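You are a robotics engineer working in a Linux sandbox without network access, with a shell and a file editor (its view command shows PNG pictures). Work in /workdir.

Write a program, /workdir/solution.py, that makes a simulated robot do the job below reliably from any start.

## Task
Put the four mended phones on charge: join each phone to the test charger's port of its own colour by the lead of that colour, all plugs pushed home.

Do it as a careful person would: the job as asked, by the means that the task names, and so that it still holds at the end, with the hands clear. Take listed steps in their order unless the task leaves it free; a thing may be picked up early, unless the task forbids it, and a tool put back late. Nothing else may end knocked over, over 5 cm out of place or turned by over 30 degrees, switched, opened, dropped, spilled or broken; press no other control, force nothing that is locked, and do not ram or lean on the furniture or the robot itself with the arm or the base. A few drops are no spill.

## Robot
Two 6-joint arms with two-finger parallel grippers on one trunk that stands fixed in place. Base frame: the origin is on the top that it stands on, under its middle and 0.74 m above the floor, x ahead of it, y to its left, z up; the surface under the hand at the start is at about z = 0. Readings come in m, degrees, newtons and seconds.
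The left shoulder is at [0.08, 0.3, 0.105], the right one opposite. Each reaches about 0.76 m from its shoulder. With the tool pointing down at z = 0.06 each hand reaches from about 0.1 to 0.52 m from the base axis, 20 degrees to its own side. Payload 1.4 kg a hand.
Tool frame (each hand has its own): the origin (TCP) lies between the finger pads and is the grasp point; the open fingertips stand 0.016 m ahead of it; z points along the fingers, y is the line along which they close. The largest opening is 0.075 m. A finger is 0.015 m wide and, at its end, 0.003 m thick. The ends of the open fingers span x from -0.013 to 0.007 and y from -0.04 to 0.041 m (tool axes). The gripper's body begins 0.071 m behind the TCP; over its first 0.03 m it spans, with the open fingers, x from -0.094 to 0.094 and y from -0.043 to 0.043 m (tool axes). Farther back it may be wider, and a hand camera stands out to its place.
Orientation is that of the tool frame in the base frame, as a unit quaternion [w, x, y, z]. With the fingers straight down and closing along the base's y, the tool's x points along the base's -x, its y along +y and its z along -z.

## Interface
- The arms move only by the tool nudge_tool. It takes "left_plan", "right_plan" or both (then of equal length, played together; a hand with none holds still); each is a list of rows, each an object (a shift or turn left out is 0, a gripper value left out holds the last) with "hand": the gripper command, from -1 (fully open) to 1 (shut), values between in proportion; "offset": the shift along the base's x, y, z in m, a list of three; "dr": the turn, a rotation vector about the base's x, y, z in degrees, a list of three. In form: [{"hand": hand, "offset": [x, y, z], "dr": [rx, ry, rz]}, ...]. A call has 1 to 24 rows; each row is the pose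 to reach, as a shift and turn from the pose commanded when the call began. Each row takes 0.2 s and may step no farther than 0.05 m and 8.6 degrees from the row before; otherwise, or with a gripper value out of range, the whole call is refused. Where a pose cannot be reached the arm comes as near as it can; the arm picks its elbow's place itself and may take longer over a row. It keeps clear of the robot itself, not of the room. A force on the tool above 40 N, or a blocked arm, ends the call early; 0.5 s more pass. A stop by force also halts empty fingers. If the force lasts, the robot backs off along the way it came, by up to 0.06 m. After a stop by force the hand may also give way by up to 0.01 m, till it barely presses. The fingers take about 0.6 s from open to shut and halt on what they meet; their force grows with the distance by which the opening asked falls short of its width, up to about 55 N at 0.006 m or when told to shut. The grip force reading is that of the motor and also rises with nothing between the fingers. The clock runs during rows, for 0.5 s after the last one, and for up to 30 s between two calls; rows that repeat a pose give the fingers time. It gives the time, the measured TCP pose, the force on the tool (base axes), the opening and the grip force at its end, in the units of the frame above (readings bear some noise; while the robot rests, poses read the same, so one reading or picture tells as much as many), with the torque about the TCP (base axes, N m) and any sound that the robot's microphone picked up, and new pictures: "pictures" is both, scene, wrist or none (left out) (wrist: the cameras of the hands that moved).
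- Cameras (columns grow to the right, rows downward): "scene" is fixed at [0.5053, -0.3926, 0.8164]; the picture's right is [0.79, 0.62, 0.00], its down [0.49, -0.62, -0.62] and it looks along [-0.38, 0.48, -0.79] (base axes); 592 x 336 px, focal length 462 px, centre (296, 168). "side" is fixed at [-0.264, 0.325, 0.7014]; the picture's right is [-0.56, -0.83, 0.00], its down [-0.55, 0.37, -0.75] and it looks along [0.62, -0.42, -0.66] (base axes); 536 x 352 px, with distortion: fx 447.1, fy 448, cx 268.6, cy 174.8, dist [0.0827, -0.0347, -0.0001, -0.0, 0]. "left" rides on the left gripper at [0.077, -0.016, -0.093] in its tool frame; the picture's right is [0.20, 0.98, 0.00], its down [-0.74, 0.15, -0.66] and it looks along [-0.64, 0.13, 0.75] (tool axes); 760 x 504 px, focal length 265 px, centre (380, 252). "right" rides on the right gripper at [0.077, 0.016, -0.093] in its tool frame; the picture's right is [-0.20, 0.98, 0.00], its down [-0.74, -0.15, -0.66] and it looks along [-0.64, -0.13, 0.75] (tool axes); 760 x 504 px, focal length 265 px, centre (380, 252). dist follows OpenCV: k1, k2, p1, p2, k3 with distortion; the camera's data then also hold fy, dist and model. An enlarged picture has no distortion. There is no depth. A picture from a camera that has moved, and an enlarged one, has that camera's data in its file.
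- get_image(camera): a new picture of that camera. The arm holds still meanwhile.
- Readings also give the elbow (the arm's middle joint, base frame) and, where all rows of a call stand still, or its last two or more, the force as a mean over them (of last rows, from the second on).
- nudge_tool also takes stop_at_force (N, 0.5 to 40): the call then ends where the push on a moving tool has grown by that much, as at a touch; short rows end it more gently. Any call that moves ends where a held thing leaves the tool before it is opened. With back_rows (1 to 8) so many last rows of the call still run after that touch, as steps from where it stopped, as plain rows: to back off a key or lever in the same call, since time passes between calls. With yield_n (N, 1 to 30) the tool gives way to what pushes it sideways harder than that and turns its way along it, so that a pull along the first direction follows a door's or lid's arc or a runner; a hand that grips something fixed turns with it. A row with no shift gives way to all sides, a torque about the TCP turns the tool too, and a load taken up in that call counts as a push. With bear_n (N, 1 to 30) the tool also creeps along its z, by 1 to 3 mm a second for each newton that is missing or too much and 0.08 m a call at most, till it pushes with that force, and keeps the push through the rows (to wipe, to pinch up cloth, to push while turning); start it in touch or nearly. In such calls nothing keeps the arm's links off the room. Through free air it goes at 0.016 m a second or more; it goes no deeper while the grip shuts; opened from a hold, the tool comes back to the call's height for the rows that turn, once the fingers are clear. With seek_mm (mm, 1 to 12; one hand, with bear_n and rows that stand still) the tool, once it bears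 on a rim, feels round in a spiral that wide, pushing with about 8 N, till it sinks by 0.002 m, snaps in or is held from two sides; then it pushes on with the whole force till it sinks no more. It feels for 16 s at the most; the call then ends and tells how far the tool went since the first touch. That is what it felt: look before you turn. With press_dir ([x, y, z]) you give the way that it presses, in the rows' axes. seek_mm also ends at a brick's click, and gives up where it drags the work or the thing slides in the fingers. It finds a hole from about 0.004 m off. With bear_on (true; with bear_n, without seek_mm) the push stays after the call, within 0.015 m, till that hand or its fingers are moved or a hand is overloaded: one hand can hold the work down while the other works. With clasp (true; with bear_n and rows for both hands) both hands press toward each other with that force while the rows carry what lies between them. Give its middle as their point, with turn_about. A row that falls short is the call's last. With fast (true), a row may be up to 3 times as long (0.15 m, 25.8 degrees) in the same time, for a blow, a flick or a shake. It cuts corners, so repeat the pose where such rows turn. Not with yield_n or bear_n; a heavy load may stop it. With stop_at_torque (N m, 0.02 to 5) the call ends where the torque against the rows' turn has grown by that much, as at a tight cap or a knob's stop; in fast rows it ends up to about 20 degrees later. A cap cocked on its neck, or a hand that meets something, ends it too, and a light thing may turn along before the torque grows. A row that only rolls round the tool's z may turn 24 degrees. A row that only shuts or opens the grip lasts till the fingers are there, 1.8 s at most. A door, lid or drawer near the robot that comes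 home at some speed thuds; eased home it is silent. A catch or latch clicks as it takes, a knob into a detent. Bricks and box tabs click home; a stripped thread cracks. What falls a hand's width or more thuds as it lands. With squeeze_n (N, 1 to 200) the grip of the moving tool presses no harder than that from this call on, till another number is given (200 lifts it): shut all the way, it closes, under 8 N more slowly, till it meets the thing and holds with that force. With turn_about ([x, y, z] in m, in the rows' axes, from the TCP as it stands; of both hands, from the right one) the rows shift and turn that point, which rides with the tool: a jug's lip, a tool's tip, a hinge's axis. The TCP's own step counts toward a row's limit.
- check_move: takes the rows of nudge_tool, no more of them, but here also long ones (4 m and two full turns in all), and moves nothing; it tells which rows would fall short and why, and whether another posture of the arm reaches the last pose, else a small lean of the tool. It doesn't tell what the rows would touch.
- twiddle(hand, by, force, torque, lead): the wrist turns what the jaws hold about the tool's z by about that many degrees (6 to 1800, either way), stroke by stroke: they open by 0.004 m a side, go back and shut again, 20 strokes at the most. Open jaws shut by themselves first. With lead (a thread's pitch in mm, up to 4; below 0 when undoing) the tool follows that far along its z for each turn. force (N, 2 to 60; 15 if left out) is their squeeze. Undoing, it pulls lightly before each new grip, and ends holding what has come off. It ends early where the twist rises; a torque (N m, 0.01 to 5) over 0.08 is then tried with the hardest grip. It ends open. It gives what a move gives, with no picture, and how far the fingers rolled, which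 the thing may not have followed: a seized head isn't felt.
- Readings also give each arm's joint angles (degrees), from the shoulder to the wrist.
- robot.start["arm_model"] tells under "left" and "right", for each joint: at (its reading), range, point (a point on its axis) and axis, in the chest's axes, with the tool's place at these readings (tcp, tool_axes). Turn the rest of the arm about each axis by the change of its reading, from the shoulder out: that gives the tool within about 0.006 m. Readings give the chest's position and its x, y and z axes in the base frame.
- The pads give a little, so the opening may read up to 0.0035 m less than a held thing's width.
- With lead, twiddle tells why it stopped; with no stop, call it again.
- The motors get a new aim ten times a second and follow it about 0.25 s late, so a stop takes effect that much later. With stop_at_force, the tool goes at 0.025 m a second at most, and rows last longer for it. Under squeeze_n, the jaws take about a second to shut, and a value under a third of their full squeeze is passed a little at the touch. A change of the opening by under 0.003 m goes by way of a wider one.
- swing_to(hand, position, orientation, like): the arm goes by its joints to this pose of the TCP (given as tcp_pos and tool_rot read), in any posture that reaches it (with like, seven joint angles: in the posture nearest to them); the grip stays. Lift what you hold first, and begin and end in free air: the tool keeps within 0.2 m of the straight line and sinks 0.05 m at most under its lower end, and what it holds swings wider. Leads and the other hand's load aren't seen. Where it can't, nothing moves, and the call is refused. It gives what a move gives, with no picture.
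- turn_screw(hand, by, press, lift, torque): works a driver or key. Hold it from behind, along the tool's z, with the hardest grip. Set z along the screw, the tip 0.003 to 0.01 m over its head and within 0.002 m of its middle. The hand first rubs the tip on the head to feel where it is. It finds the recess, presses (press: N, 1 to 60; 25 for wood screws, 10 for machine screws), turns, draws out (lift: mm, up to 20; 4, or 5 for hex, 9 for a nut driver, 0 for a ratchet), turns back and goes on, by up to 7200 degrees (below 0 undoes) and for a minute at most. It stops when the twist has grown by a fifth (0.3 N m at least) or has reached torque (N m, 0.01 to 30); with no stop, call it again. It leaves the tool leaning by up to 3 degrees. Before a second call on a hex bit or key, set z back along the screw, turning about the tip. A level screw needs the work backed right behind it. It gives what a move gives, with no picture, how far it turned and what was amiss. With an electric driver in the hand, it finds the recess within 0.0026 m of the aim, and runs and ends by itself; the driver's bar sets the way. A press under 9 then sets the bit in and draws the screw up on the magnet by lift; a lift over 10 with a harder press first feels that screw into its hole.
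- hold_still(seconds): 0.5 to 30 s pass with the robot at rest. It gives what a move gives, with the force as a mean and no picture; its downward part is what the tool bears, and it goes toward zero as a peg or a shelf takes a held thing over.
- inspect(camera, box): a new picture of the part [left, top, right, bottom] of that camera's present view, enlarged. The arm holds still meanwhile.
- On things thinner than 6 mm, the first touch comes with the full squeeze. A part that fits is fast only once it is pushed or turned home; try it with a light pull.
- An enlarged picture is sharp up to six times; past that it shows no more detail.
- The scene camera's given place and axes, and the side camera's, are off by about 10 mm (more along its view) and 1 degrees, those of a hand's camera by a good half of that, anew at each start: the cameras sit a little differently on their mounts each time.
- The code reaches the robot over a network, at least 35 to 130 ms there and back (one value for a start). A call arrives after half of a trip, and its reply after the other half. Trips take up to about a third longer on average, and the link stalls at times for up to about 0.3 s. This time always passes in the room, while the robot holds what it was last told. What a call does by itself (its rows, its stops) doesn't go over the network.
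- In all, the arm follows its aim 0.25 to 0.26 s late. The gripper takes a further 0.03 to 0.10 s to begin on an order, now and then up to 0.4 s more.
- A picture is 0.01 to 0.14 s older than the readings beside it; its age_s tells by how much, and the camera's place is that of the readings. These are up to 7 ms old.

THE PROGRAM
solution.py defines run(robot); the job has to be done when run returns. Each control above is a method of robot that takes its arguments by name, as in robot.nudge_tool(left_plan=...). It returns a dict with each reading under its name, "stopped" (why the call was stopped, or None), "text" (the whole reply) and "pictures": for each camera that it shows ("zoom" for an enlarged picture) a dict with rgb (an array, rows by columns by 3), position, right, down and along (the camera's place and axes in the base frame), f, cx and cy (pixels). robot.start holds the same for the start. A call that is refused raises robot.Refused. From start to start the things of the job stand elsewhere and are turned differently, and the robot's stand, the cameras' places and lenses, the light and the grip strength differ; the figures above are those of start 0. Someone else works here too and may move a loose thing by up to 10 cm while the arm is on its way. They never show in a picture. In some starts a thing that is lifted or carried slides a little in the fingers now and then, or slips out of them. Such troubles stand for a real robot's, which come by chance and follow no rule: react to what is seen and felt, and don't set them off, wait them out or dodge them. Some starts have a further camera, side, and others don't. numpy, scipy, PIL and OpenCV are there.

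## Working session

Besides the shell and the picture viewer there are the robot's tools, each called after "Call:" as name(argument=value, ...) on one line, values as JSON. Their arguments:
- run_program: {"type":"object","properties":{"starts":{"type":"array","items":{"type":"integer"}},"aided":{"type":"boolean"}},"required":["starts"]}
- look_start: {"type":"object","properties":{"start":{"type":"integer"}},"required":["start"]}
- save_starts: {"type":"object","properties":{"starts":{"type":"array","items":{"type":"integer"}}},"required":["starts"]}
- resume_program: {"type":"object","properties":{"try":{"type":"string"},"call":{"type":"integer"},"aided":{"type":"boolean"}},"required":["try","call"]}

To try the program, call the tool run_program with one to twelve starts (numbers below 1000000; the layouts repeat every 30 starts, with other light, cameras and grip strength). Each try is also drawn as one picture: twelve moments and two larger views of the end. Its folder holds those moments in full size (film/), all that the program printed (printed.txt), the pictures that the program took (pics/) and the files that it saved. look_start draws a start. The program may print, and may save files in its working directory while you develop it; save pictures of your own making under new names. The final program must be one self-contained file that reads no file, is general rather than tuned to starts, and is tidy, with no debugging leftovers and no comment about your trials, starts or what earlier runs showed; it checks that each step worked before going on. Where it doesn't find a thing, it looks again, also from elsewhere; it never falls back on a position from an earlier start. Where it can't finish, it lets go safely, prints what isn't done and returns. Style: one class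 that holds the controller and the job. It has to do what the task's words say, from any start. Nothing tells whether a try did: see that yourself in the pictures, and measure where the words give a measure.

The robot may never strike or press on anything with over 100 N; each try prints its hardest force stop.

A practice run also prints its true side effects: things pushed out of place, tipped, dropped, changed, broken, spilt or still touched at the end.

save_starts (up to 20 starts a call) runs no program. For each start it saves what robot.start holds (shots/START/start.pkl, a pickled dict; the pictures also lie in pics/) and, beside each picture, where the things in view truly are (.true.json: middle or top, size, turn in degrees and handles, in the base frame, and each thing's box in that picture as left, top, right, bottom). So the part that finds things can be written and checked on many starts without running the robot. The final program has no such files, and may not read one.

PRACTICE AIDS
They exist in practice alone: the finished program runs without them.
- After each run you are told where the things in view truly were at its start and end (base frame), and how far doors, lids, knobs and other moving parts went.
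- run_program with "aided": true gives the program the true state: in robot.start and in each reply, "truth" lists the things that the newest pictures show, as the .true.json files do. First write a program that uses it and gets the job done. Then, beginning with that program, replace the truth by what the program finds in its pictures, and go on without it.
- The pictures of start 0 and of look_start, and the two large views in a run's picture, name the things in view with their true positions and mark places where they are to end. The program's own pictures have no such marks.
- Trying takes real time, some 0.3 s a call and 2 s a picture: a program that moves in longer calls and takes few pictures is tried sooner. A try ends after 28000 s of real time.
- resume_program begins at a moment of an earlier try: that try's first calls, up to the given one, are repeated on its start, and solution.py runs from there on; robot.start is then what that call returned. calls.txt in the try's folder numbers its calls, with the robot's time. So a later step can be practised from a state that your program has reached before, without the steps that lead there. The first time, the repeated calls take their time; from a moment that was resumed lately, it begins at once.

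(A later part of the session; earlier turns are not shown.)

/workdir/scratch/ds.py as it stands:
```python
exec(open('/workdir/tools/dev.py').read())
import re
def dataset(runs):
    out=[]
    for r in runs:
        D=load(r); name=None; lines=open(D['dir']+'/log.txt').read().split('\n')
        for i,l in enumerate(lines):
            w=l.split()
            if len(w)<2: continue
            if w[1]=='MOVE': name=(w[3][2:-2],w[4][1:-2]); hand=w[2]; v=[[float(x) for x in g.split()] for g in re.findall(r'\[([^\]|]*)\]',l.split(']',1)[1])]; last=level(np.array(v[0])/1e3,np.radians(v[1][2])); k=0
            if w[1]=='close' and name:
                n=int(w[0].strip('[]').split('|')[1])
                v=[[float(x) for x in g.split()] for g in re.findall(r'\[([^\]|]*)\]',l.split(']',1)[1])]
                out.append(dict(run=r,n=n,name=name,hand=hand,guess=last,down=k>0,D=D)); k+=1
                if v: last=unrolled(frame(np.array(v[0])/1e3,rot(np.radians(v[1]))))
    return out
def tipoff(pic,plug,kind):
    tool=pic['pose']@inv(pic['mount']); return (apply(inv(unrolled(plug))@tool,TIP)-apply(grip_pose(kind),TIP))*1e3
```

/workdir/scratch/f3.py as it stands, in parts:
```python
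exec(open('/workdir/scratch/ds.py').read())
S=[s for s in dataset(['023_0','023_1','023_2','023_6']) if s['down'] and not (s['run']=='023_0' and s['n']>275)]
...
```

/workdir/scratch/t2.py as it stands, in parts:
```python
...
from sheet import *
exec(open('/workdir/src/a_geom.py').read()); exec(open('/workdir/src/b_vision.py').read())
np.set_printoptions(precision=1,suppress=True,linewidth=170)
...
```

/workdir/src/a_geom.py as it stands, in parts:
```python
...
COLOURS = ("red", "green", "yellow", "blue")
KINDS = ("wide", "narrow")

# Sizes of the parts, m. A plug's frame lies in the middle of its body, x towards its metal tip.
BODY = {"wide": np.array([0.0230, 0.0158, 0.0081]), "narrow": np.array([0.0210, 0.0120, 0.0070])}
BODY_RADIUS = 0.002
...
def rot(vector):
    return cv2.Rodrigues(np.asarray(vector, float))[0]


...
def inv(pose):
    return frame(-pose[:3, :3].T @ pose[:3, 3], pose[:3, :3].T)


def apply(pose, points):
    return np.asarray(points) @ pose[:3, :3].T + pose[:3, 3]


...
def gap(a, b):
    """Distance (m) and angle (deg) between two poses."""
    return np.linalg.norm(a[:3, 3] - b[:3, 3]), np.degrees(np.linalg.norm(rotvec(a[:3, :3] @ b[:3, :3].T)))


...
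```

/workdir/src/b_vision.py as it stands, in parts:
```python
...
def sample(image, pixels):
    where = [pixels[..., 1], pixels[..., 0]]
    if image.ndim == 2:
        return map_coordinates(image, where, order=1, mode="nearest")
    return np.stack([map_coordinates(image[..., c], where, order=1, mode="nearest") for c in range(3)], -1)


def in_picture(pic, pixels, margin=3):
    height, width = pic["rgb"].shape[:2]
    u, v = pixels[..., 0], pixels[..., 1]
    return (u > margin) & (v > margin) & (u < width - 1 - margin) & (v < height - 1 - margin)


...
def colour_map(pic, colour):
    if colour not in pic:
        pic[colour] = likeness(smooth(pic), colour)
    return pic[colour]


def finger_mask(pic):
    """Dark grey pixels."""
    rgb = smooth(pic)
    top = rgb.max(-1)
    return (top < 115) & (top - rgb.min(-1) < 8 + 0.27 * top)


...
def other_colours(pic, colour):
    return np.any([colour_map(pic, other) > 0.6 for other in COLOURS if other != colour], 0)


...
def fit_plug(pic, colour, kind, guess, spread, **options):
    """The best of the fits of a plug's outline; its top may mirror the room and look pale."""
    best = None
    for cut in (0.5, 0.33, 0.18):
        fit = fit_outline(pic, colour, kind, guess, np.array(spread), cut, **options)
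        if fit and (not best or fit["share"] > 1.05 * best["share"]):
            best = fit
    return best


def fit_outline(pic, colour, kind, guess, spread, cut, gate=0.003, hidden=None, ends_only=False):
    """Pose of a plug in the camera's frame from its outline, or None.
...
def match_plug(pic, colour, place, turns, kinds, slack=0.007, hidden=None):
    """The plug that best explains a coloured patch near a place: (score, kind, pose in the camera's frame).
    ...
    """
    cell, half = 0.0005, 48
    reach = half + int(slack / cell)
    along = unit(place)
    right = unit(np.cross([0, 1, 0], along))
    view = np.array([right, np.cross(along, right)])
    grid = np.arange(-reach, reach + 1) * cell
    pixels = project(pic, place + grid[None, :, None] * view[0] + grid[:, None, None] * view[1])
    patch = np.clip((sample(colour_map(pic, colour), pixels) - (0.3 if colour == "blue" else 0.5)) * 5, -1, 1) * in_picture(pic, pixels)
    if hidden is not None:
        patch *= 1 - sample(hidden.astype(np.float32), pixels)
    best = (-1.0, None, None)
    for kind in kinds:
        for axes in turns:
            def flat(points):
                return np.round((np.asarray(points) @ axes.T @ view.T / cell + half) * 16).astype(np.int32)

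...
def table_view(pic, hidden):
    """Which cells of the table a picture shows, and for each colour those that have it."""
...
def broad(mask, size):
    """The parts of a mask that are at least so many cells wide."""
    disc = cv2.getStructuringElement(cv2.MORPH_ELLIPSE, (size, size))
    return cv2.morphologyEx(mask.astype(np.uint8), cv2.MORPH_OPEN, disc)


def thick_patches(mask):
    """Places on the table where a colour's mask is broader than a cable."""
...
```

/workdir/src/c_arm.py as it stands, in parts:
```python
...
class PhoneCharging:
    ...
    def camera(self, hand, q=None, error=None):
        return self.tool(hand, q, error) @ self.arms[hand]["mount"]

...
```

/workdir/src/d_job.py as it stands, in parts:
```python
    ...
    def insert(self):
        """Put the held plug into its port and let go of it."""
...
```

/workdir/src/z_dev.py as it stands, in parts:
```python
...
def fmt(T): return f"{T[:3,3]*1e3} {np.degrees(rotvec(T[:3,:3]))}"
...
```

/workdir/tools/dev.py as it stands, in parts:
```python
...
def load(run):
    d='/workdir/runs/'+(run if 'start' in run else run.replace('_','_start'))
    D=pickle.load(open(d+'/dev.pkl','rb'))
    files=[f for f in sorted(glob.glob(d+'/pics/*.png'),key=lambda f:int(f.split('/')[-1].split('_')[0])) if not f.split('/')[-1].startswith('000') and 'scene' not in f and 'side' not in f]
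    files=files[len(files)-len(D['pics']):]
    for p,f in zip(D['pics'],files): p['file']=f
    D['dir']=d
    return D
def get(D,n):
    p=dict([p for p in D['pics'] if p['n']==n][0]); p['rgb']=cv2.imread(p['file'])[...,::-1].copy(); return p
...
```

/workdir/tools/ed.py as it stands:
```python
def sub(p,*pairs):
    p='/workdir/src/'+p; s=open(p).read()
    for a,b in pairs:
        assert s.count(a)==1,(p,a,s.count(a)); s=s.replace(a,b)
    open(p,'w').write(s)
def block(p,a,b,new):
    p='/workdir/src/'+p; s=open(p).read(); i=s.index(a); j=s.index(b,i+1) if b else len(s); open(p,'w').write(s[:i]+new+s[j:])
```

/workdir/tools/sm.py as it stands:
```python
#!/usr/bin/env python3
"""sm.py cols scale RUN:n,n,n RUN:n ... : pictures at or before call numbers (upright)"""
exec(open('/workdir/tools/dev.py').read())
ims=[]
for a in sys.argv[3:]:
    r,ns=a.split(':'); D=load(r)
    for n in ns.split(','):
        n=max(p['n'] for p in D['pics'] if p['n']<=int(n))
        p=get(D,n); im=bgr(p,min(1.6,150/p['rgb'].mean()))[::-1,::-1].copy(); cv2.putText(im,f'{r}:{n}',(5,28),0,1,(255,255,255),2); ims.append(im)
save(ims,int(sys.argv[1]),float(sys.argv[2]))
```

```bash
cd /workdir && cat > scratch/f4.py <<'EOF'
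exec(open('/workdir/scratch/ds.py').read())
runs=[d.split('/')[-1].replace('_start','_') for d in sorted(glob.glob('/workdir/runs/02[46]_start*'))]
S=[s for s in dataset(runs) if s['name'][0]=='blue']
print(len(S))
rows=[]
for s in S:
    pic=get(s['D'],s['n']); colour,kind=s['name']
    guess, cover = inv(pic["pose"]) @ s['guess'], other_colours(pic, colour)
    turns = [guess[:3, :3] @ rot([0, 0, yaw]) for yaw in np.radians(np.arange(-16, 17, 4))]
    score, _, pose = match_plug(pic, colour, guess[:3, 3], turns, [kind], 0.008 if s['down'] else 0.018, cover)
    o=[]
    for cut in (0.5,0.33,0.18,0.03,-0.1):
        fit=fit_outline(pic,colour,kind,pose,np.array([0.005,0.005,0.003,3,1,8]),cut,hidden=cover)
        o.append(f"{fit['share']*100:3.0f}/{(inv(s['guess'])@pic['pose']@fit['pose'])[0,3]*1e3:5.1f}" if fit else '   none  ')
    rows.append((s['run'],s['n'],s['down'],kind[0],round(score,2),o))
for r in rows:
    sh=[int(x.split('/')[0]) if '/' in x else 0 for x in r[5]]
    if max(sh[:3])<70 or max(sh[3:])>1.05*max(sh[:3]): print(*r[:5],*r[5])
EOF
python3 scratch/f4.py
```

```text
151
024_0 209 True w 0.53  36/-10.8  37/-10.7  38/-10.6  36/-10.7  29/-11.0
024_0 211 True w 0.52  34/  5.5  69/ 24.1  82/ 23.3  90/ 23.0  90/ 22.8
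024_0 213 True w 0.56  36/-11.9  31/-12.1  25/-12.4  16/-11.9  16/-10.8
024_0 219 False w 0.93  74/  3.2  72/  3.3  79/  3.3  88/  3.2  91/  2.9
024_0 221 True w 0.53  36/-10.4  36/-10.9  37/-10.6  35/-10.6  32/-10.9
024_0 223 True w 0.5  10/  5.4  60/ 23.5  83/ 23.4  91/ 23.0  91/ 22.8
024_0 225 True w 0.56  35/-12.0  32/-12.3  23/-12.9  22/ -8.8  19/-11.5
024_0 231 False w 0.93  74/  2.8  70/  3.1  82/  3.2  86/  3.0  91/  2.7
024_0 233 True w 0.53  36/-11.0  35/-10.8  36/-11.3  35/-10.4  33/-10.3
024_0 235 True w 0.5  11/  7.6  67/ 24.5  84/ 23.8  91/ 23.5  91/ 23.3
024_1 136 True w 0.8  44/  1.6  66/  2.3  72/  2.3  75/  2.0  78/  1.6
024_1 138 True w 0.86  45/ -0.7  65/ -0.6  65/ -0.6  73/ -0.7  79/ -1.1
024_1 160 False n 0.9  64/  0.4  65/  0.4  65/  0.3  65/  0.3  70/  0.3
024_1 178 False n 0.93  68/  0.9  66/  2.0  68/  2.1  74/  2.5  77/  2.3
024_1 194 False n 0.92  66/  0.9  66/  1.1  65/  1.9  71/  2.4  72/  2.3
024_12 47 True w 0.84  46/  1.3  61/  1.3  69/  1.1  74/  1.1  76/  0.9
024_12 217 False w 0.9  71/  5.0  72/  5.4  81/  5.6  88/  5.3  92/  4.7
024_12 219 True w 0.81  41/ -0.1  57/ -0.1  68/  0.2  69/  0.5  73/  0.6
024_12 242 True n 0.91  67/ -0.3  70/ -1.1  71/ -1.3  79/ -1.7  83/ -1.9
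024_12 244 True n 0.9  67/  1.4  76/  1.0  77/  0.9  80/  0.9  82/  0.9
024_16 205 False w 0.9  72/  4.8  74/  4.9  74/  5.2  75/  5.2  78/  5.1
024_16 207 True w 0.87  55/  2.0  75/  1.5  81/  1.8  87/  1.8  94/  1.7
024_16 241 False n 0.91  65/  2.9  63/  3.4  63/  3.2  76/  6.3  78/  5.9
024_16 243 True n 0.9  66/  1.5  76/  1.3  74/  1.6  76/  1.6  84/  1.5
024_18 273 True w 0.86  41/  0.7  77/  1.2  85/  1.0  89/  0.9  92/  0.9
024_18 304 False n 0.91  67/  2.7  69/  2.5  70/  3.1  70/  3.2  75/  3.4
024_18 306 True n 0.89  58/  2.4  67/  1.4  66/  1.9  71/  1.1  75/  0.5
024_2 130 True w 0.78  68/  0.8  69/  0.7  70/  0.6  74/ -0.2  71/ -0.7
024_2 132 True w 0.77  58/  0.4  60/  0.1  67/ -1.3  67/ -1.5  70/ -1.6
024_2 154 True n 0.91  73/  3.5  77/  2.2  79/  1.7  83/  1.2  83/  0.9
024_20 47 True w 0.75  43/  0.3  57/  0.9  68/  0.7  84/  1.2  88/  1.2
024_20 276 False w 0.89  72/  6.0  80/  6.4  86/  6.3  90/  6.0  92/  5.7
024_20 278 True w 0.6  39/  0.2  41/ -0.1  60/  0.5  73/  0.2  80/  0.6
024_20 280 True w 0.66  41/ -0.3  43/  0.3  68/ -0.8  68/ -0.7  77/ -0.0
024_20 291 True w 0.67  39/  0.2  55/  0.8  68/  0.4  72/  0.2  81/  1.0
024_20 300 True w 0.67  39/  0.2  51/  0.7  70/  0.1  73/  0.4  80/  0.6
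024_20 322 False n 0.93  71/  1.5  70/  1.3  74/  1.3  81/  1.2  83/  1.0
024_20 324 True n 0.9  73/  1.1  72/ -0.0  75/ -0.6  82/ -0.7  90/ -0.9
024_20 341 True n 0.88  64/  0.7  71/  0.3  74/  0.0  76/ -0.0  87/ -0.4
024_23 165 False n 0.91  66/  3.9  67/  4.1  73/  4.3  77/  4.1  79/  3.8
024_23 167 True n 0.93  76/ -0.8  79/ -0.9  83/ -0.9  89/ -1.2  90/ -1.3
024_27 57 True w 0.9  78/  1.6  80/  1.4  84/  1.6  86/  1.5  90/  1.4
024_27 297 False w 0.9  77/  6.8  75/  6.7  77/  6.6  79/  6.5  82/  6.4
024_27 299 True w 0.85  51/ -0.9  54/ -0.5  57/ -0.3  59/ -0.0  59/ -0.3
024_27 301 True w 0.76  38/  5.0  44/  3.0  61/  2.1  65/  2.0  71/  2.0
024_27 325 True n 0.87  65/ -1.2  70/ -1.6  73/ -1.7  78/ -1.9  82/ -2.1
024_27 337 False n 0.9  61/  6.0  63/  3.1  66/  2.4  68/  1.9  78/  1.1
024_6 77 True w 0.88  62/  1.4  71/  0.4  73/  0.4  77/  0.4  82/ -0.0
024_6 96 False n 0.92  67/  2.7  67/  3.1  66/  4.3  67/  4.5  79/  4.8
024_8 277 True n 0.9  61/  1.4  67/  1.1  69/  1.0  70/  0.9  71/  0.8
024_9 141 True w 0.9  74/  2.1  77/  2.0  81/  1.7  83/  1.5  86/  1.2
026_0 53 True n 0.86  26/ -6.2  69/ -0.6  79/ -0.7  82/ -1.0  87/ -1.2
026_10 211 True n 0.91  70/  0.4  71/ -0.0  72/  0.2  73/  0.3  81/  0.4
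026_10 213 True n 0.91  70/  2.8  72/  2.5  75/  2.9  80/  2.8  84/  2.5
026_13 158 False n 0.9  67/  3.8  68/  3.6  68/  3.6  68/  4.1  66/  4.6
026_13 160 True n 0.9  58/  1.3  69/  0.7  65/  1.3  64/  1.3  72/  0.0
026_17 259 False w 0.93  75/  2.4  74/  2.5  81/  2.6  89/  2.5  91/  2.3
026_17 261 True w 0.89  62/ -0.6  75/ -0.3  74/  1.6  78/ -0.9  81/ -0.8
026_17 284 True n 0.9  63/ -0.3  69/ -0.8  72/ -1.1  77/ -1.3  83/ -1.5
026_2 144 True w 0.79  64/  1.7  69/  1.2  67/  0.4  69/  0.0  69/ -0.4
026_2 170 True n 0.92  65/  4.2  74/  4.2  73/  0.8  75/  0.5  84/ -0.1
026_21 67 True w 0.9  64/ -0.8  80/ -1.3  84/ -1.5  89/ -1.6  94/ -1.7
026_21 248 True w 0.81  43/  1.5  62/  1.4  75/  1.4  78/  1.2  83/  0.7
026_21 279 False n 0.94  72/  3.0  71/  3.5  80/  3.1  85/  2.3  88/  1.7
026_21 281 True n 0.91  62/  0.6  71/ -0.9  73/ -1.2  76/ -1.3  89/ -2.3
026_21 283 True n 0.9  64/  2.7  70/  2.3  76/  2.2  89/  1.7  90/  1.0
026_26 340 True n 0.88  62/  0.0  70/  4.3  73/  5.0  70/ -0.3  80/ -1.0
026_26 354 True n 0.91  74/  0.3  72/  1.0  73/  1.0  78/  0.8  81/  0.6
026_3 183 True n 0.89  59/  1.0  66/  1.6  70/  1.7  69/  1.8  77/  0.5
026_3 298 True w 0.92  78/  0.3  78/  0.3  81/  0.2  88/  0.1  92/ -0.2
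026_3 312 False w 0.93  72/  0.0  73/  0.3  72/  0.5  74/  0.7  82/  0.6
026_3 337 True n 0.91  63/  0.6  67/  0.2  68/ -0.0  73/  0.0  79/ -0.5
026_3 348 True n 0.9  65/  0.5  69/ -0.1  72/ -0.5  75/ -0.6  81/ -0.8
026_3 359 True n 0.91  64/  0.0  67/ -0.5  71/ -0.6  75/ -0.8  79/ -1.1
026_4 391 True w 0.71  33/-11.6  21/-10.4  32/-10.9  81/ -1.2  86/ -1.2
026_4 393 True w 0.5  35/ -3.7  32/ -4.1  26/ -4.5  19/ -0.3  22/  3.4
026_4 395 True w 0.48  35/ -0.3  35/ -0.3  33/  0.0  19/  7.1  23/  6.1
026_4 401 True w 0.75  31/-11.8  39/-11.5  29/ -9.6  32/ -2.6  87/ -2.0
026_4 403 True w 0.5  34/ -3.1  33/ -3.6  29/ -3.8  22/ -1.7  85/ 10.8
026_4 409 True w 0.72  34/-10.1  31/-11.0  26/ -7.4  79/ -1.1  87/ -1.2
026_4 411 True w 0.53  34/ -5.1  30/ -5.6  25/ -7.6  26/ -5.7  23/  2.2
026_4 413 True w 0.49  35/ -0.7  35/ -1.3  36/ -0.9  18/ -1.4  21/  5.2
026_6 139 True w 0.87  65/  0.1  73/  0.2  74/  0.1  76/  0.1  83/ -0.3
026_6 161 False n 0.93  69/  0.8  67/  1.4  64/  2.1  69/  2.8  78/  2.9
026_7 142 True w 0.9  69/  1.2  75/  1.0  78/  0.7  77/  0.6  85/  0.0
026_7 164 False n 0.93  72/  2.9  76/  2.8  82/  2.7  85/  2.7  87/  2.4
026_7 166 True n 0.89  59/  1.2  64/  0.4  66/  0.9  67/  1.2  68/  1.0
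```

```bash
cd /workdir && cat > scratch/f5.py <<'EOF'
exec(open('/workdir/scratch/ds.py').read())
runs=[d.split('/')[-1].replace('_start','_') for d in sorted(glob.glob('/workdir/runs/02[46]_start*'))]
S=[s for s in dataset(runs) if s['name'][0] in sys.argv[1:]]
print(len(S))
rows=[]
for s in S:
    pic=get(s['D'],s['n']); colour,kind=s['name']
    guess, cover = inv(pic["pose"]) @ s['guess'], other_colours(pic, colour)
    turns = [guess[:3, :3] @ rot([0, 0, yaw]) for yaw in np.radians(np.arange(-16, 17, 4))]
    score, _, pose = match_plug(pic, colour, guess[:3, 3], turns, [kind], 0.008 if s['down'] else 0.018, cover)
    o=[]
    for cut in (0.5,0.33,0.18,0.03,-0.1):
        fit=fit_outline(pic,colour,kind,pose,np.array([0.005,0.005,0.003,3,1,8]),cut,hidden=cover)
        o.append(f"{fit['share']*100:3.0f}/{(inv(s['guess'])@pic['pose']@fit['pose'])[0,3]*1e3:5.1f}" if fit else '   none  ')
    rows.append((s['run'],s['n'],s['down'],colour[0]+kind[0],round(score,2),o))
for r in rows:
    sh=[int(x.split('/')[0]) if '/' in x else 0 for x in r[5]]
    if max(sh[:3])<58 or max(sh[3:])>1.2*max(sh[:3]): print(*r[:5],*r[5])
for c in sys.argv[1:]:
    print(c,np.mean([[int(x.split('/')[0]) if '/' in x else 0 for x in r[5]] for r in rows if r[3][0]==c[0]],0))
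EOF
(python3 scratch/f5.py red green > scratch/p1.txt & python3 scratch/f5.py yellow > scratch/p2.txt; wait); cat scratch/p1.txt scratch/p2.txt
```

```text
300
024_18 96 True gw 0.87  67/  1.6  71/  1.5  74/  1.4  92/  1.0  74/  0.9
024_2 226 False rw 0.36  29/ 15.7  28/ 14.9  38/ 14.9    none      none  
024_2 232 False rw 0.59  34/  8.6  39/  9.1  40/  7.4  35/  8.0    none  
024_2 234 True rw 0.58  25/ -3.7  37/ -4.0  43/ -4.2  28/ -5.2    none  
024_2 252 False rw 0.55  16/  5.9  34/  5.0  37/  7.8  24/  7.3    none  
024_2 254 True rw 0.52  38/-10.4  38/-10.6  39/-14.7  28/ -2.0    none  
024_2 256 True rw 0.55  38/-10.5  38/-10.6  41/-13.2  13/ -2.1    none  
024_2 258 True rw 0.56  37/-11.9  38/-11.2  40/-13.5  13/ -5.1    none  
026_27 369 False rn -0.03    none      none    21/ 10.5    none      none  
026_27 377 False rn 0.53  54/  6.7  54/  6.6  56/  6.4  15/  5.5  14/  5.5
026_27 379 True rn 0.22  17/ -2.5  11/ -0.8  11/  0.1    none      none  
026_27 387 False rn 0.7  37/  5.1  41/  4.7  38/  4.6    none      none  
026_27 389 True rn 0.57  49/ -1.2  48/ -1.3  38/ -1.5    none      none  
026_27 391 True rn 0.56  48/ -2.3  43/ -2.4  38/ -2.5    none      none  
026_27 393 True rn 0.59  52/ -0.9  43/ -1.3  24/ -4.3  15/ -0.7    none  
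red [85.66 80.26 51.8  13.58  5.26]
green [80.82 85.28 88.23 81.36 68.95]
168
yellow [90.88 87.77 77.42 63.26 41.6 ]
```

```bash
cd /workdir && cp -r src scratch/old/src_026 && python3 - <<'EOF'
import sys; sys.path.insert(0,'tools')
from ed import *
sub('b_vision.py',("    for cut in (0.5, 0.33, 0.18):\n        fit = fit_outline(pic, colour, kind, guess, np.array(spread), cut, **options)","    for cut in CUTS[colour]:\n        fit = fit_outline(pic, colour, kind, guess, np.array(spread), cut, **options)"),
 ("""    patch = np.clip((sample(colour_map(pic, colour), pixels) - (0.3 if colour == "blue" else 0.5)) * 5, -1, 1) * in_picture(pic, pixels)""","""    patch = np.clip((sample(colour_map(pic, colour), pixels) - CUTS[colour][0]) * 5, -1, 1) * in_picture(pic, pixels)"""))
sub('a_geom.py',("KINDS = (\"wide\", \"narrow\")\n","KINDS = (\"wide\", \"narrow\")\n# Levels of likeness at which a plug's outline is sought; a blue top mirrors the room and looks grey.\nCUTS = {\"red\": (0.5, 0.33), \"green\": (0.5, 0.33, 0.18), \"yellow\": (0.5, 0.33, 0.18), \"blue\": (0.05, 0.33, -0.1)}\n"))
EOF
cat > scratch/f6.py <<'EOF'
exec(open('/workdir/scratch/ds.py').read())
runs=[d.split('/')[-1].replace('_start','_') for d in sorted(glob.glob('/workdir/runs/02[46]_start*'))]
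S=[s for s in dataset(runs) if s['name'][0]=='blue']
CUTS['blue']=(float(sys.argv[1]),0.33,0.05,-0.1)
sc=[]
for s in S:
    pic=get(s['D'],s['n']); colour,kind=s['name']
    guess, cover = inv(pic["pose"]) @ s['guess'], other_colours(pic, colour)
    turns = [guess[:3, :3] @ rot([0, 0, yaw]) for yaw in np.radians(np.arange(-16, 17, 4))]
    score, _, pose = match_plug(pic, colour, guess[:3, 3], turns, [kind], 0.008 if s['down'] else 0.018, cover)
    fit=fit_plug(pic,colour,kind,pose,[0.005,0.005,0.003,3,1,8],hidden=cover)
    sc.append(score)
    if not fit or fit['share']<0.62 or score<0.7: print(s['run'],s['n'],s['down'],kind,round(score,2),fit and round(fit['share'],2),fit and round((inv(s['guess'])@pic['pose']@fit['pose'])[0,3]*1e3,1))
print(np.percentile(sc,[5,25,50]))
EOF
(python3 scratch/f6.py 0.05 > scratch/p1.txt & python3 scratch/f6.py -0.1 > scratch/p2.txt; wait); cat scratch/p1.txt scratch/p2.txt
```

```text
024_0 209 True wide 0.55 0.35 -10.7
024_0 211 True wide 0.62 0.89 23.0
024_0 213 True wide 0.59 0.31 -12.7
024_0 221 True wide 0.54 0.36 -10.9
024_0 223 True wide 0.62 0.91 23.0
024_0 225 True wide 0.6 0.31 -12.5
024_0 233 True wide 0.55 0.36 -10.7
024_0 235 True wide 0.62 0.91 23.5
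024_27 299 True wide 0.9 0.6 0.0
026_4 395 True wide 0.68 0.78 15.1
026_4 411 True wide 0.69 0.83 9.8
026_4 413 True wide 0.66 0.73 15.2
[0.64 0.9  0.91]
024_0 209 True wide 0.61 0.72 1.5
024_0 211 True wide 0.64 0.9 22.8
024_0 213 True wide 0.62 0.31 -12.8
024_0 221 True wide 0.58 0.72 1.4
024_0 223 True wide 0.64 0.91 22.8
024_0 225 True wide 0.62 0.31 -12.3
024_0 233 True wide 0.57 0.72 1.3
024_0 235 True wide 0.63 0.91 23.3
024_27 299 True wide 0.91 0.59 -0.3
[0.7  0.91 0.92]
```

```bash
cd /workdir && python3 tools/sm.py 3 0.55 024_0:207,209,221 026_4:391,395 026_3:304
```

```text
(no output)
```

View /workdir/scratch/a.png

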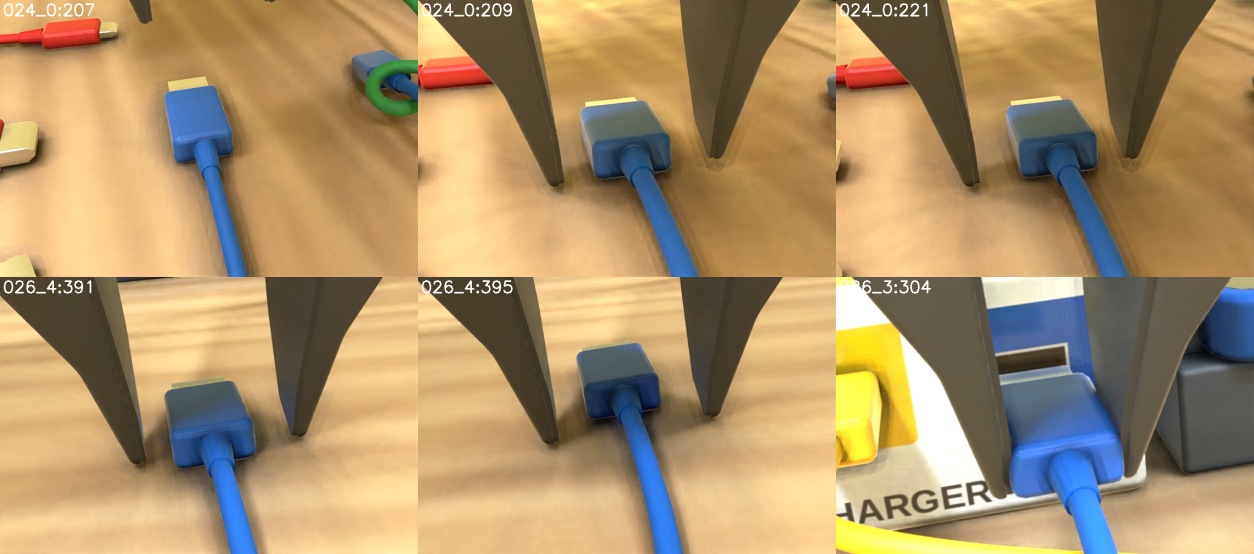

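```bash
cd /workdir && cat > scratch/f7.py <<'EOF'
exec(open('/workdir/scratch/ds.py').read())
runs=[d.split('/')[-1].replace('_start','_') for d in sorted(glob.glob('/workdir/runs/02[46]_start*'))][int(sys.argv[1])::2]
out=[]
for r in runs:
    D=load(r); k=0
    for p in D['pics']:
        if p['f']>400 or k>3: continue
        pic=get(D,p['n']); camera=inv(pic['pose'])
        seen,masks=table_view(pic,broad(finger_mask(pic),13)>0)
        turns=[camera[:3,:3]@rot([0,0,y]) for y in np.radians(np.arange(0,360,9))]
        fx=D['state']['row'][0,3]
        pl=[q for q in thick_patches(masks['blue']) if q[0]<fx-0.03]
        if pl: k+=1
        for place in pl:
            o=[]
            for cut in (0.3,-0.1):
                CUTS['blue']=(cut,)
                s,kind,pose=match_plug(pic,'blue',apply(camera,place),turns,KINDS,hidden=other_colours(pic,'blue'))
                o.append((s,kind,pic['pose']@pose))
            out.append((o[0][0],o[1][0]))
            if max(o[0][0],o[1][0])>0.62 and (o[0][1]!=o[1][1] or gap(o[0][2],o[1][2])[1]>20 or abs(o[0][0]-o[1][0])>0.12): print(r,p['n'],[(round(s,2),k,fmt(T)) for s,k,T in o])
out=np.array(out); g=out[:,0]>0.62; print(len(out),out[g].mean(0),out[~g].max(0) if (~g).any() else '')
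EOF
(python3 scratch/f7.py 0 > scratch/p1.txt & python3 scratch/f7.py 1 > scratch/p2.txt; wait); cat scratch/p1.txt scratch/p2.txt | cut -c1-220 | head -40
```

```text
92 [0.89 0.87] [0.49 0.51]
024_2 52 [(0.64, 'narrow', '[310.93 -51.79   4.91] [-0.  0. 18.]'), (0.73, 'wide', '[310.77 -53.19   5.41] [-0.  0.  9.]')]
026_21 35 [(0.95, 'wide', '[ 396.07 -193.29    4.3 ] [-0. -0. -9.]'), (0.82, 'wide', '[ 396.46 -193.36    4.6 ] [-0. -0. -9.]')]
026_27 43 [(0.67, 'narrow', '[ 366.84 -161.01    7.81] [  0.  -0. -54.]'), (0.69, 'narrow', '[ 366.84 -159.12    5.6 ] [  0.   0. 135.]')]
89 [0.9  0.88] [0.59 0.67]
```

```bash
cd /workdir && python3 - <<'EOF'
import glob,re,numpy as np
res={}
for f in sorted(glob.glob('runs/02[46]_start*/log.txt')):
    for l in open(f):
        w=l.split()
        if len(w)<2: continue
        if w[1]=='MOVE': name=w[3][2]+w[4][1]
        if w[1]=='held':
            v=re.findall(r'float64\(([-\d.]+)\)',l)
            if len(v)==2:
                res.setdefault(name,[]).append(float(v[1]))
                if float(v[1])>1.2: print(f.split('/')[1],name,l.strip()[:150].replace('np.float64',''))
            else: res.setdefault(name+'?',[]).append(0)
for k,v in res.items(): print(k,len(v),np.percentile(v,[50,90,100]))
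EOF
cat runs/026_start4/printed.txt | head -30
```

```text
024_start12 gn [396|203]   held ((0.28), (1.3), '[-0.53  0.07  1.7 ] [0.01 0.07 0.  ]')
024_start12 bn [495|251]   held ((0.16), (2.0), '[0.52 0.05 1.94] [-0.02 -0.76  0.  ]')
024_start18 yn [337|178]   held ((0.16), (2.5), '[ 1.95 -0.01  1.78] [-0.   -2.17  0.  ]')
024_start8 rn [187|103]   held ((0.25), (1.8), '[1.09 0.04 1.45] [ 0.01 -0.66 -0.  ]')
024_start8 gn [283|152]   held ((0.27), (1.3), '[-0.54  0.06  1.7 ] [ 0.01  0.33 -0.  ]')
024_start8 bn [546|283]   held ((0.19), (1.4), '[ 0.56 -0.02  1.3 ] [-0.   -0.69 -0.  ]')
024_start9 yn [422|216]   held ((0.19), (1.9), '[ 1.21 -0.01  1.43] [-0.01 -3.4   0.01]')
024_start9 rn [522|264]   held ((0.19), (1.4), '[ 1.34 -0.01  0.88] [ 0.04 -3.39 -0.01]')
026_start21 rw [272|143]   held ((0.31), (1.6), '[1.02 0.02 1.29] [ 0.03 -1.   -0.02]')
026_start21 gn [450|231]   held ((0.26), (1.3), '[-0.69  0.06  1.87] [-0.    0.94  0.01]')
026_start21 bn [564|289]   held ((0.15), (1.9), '[ 1.16 -0.02  1.5 ] [-0.01 -0.51 -0.  ]')
026_start3 bw [581|304]   held ((0.32), (2.7), '[ 1.32 -0.06  2.35] [-0.   -1.59  0.01]')
026_start3 bw [613|320]   held ((0.32), (2.5), '[ 1.63 -0.04  1.92] [-0.07 -0.39  0.04]')
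026_start4 rw [642|330]   held ((0.35), (1.7), '[-0.24 -0.08  1.99] [-0.05 -1.81  0.02]')
026_start7 bn [324|172]   held ((0.09), (2.3), '[ 1.13 -0.04  2.02] [0.01 2.67 0.  ]')
026_start7 rn [575|297]   held ((0.23), (1.5), '[0.38 0.02 1.53] [ 0.02 -2.67 -0.  ]')
gw 22 [0.45 0.89 1.  ]
gn 28 [0.35 1.16 1.3 ]
bw 24 [0.5  0.97 2.7 ]
bn? 4 [0. 0. 0.]
yw 34 [0.3 1.  1.2]
yn 26 [0.35 0.9  2.5 ]
rw 32 [0.2  0.99 1.7 ]
rn 17 [0.7  1.44 1.8 ]
bn 20 [0.5  1.91 2.3 ]
done 6
```

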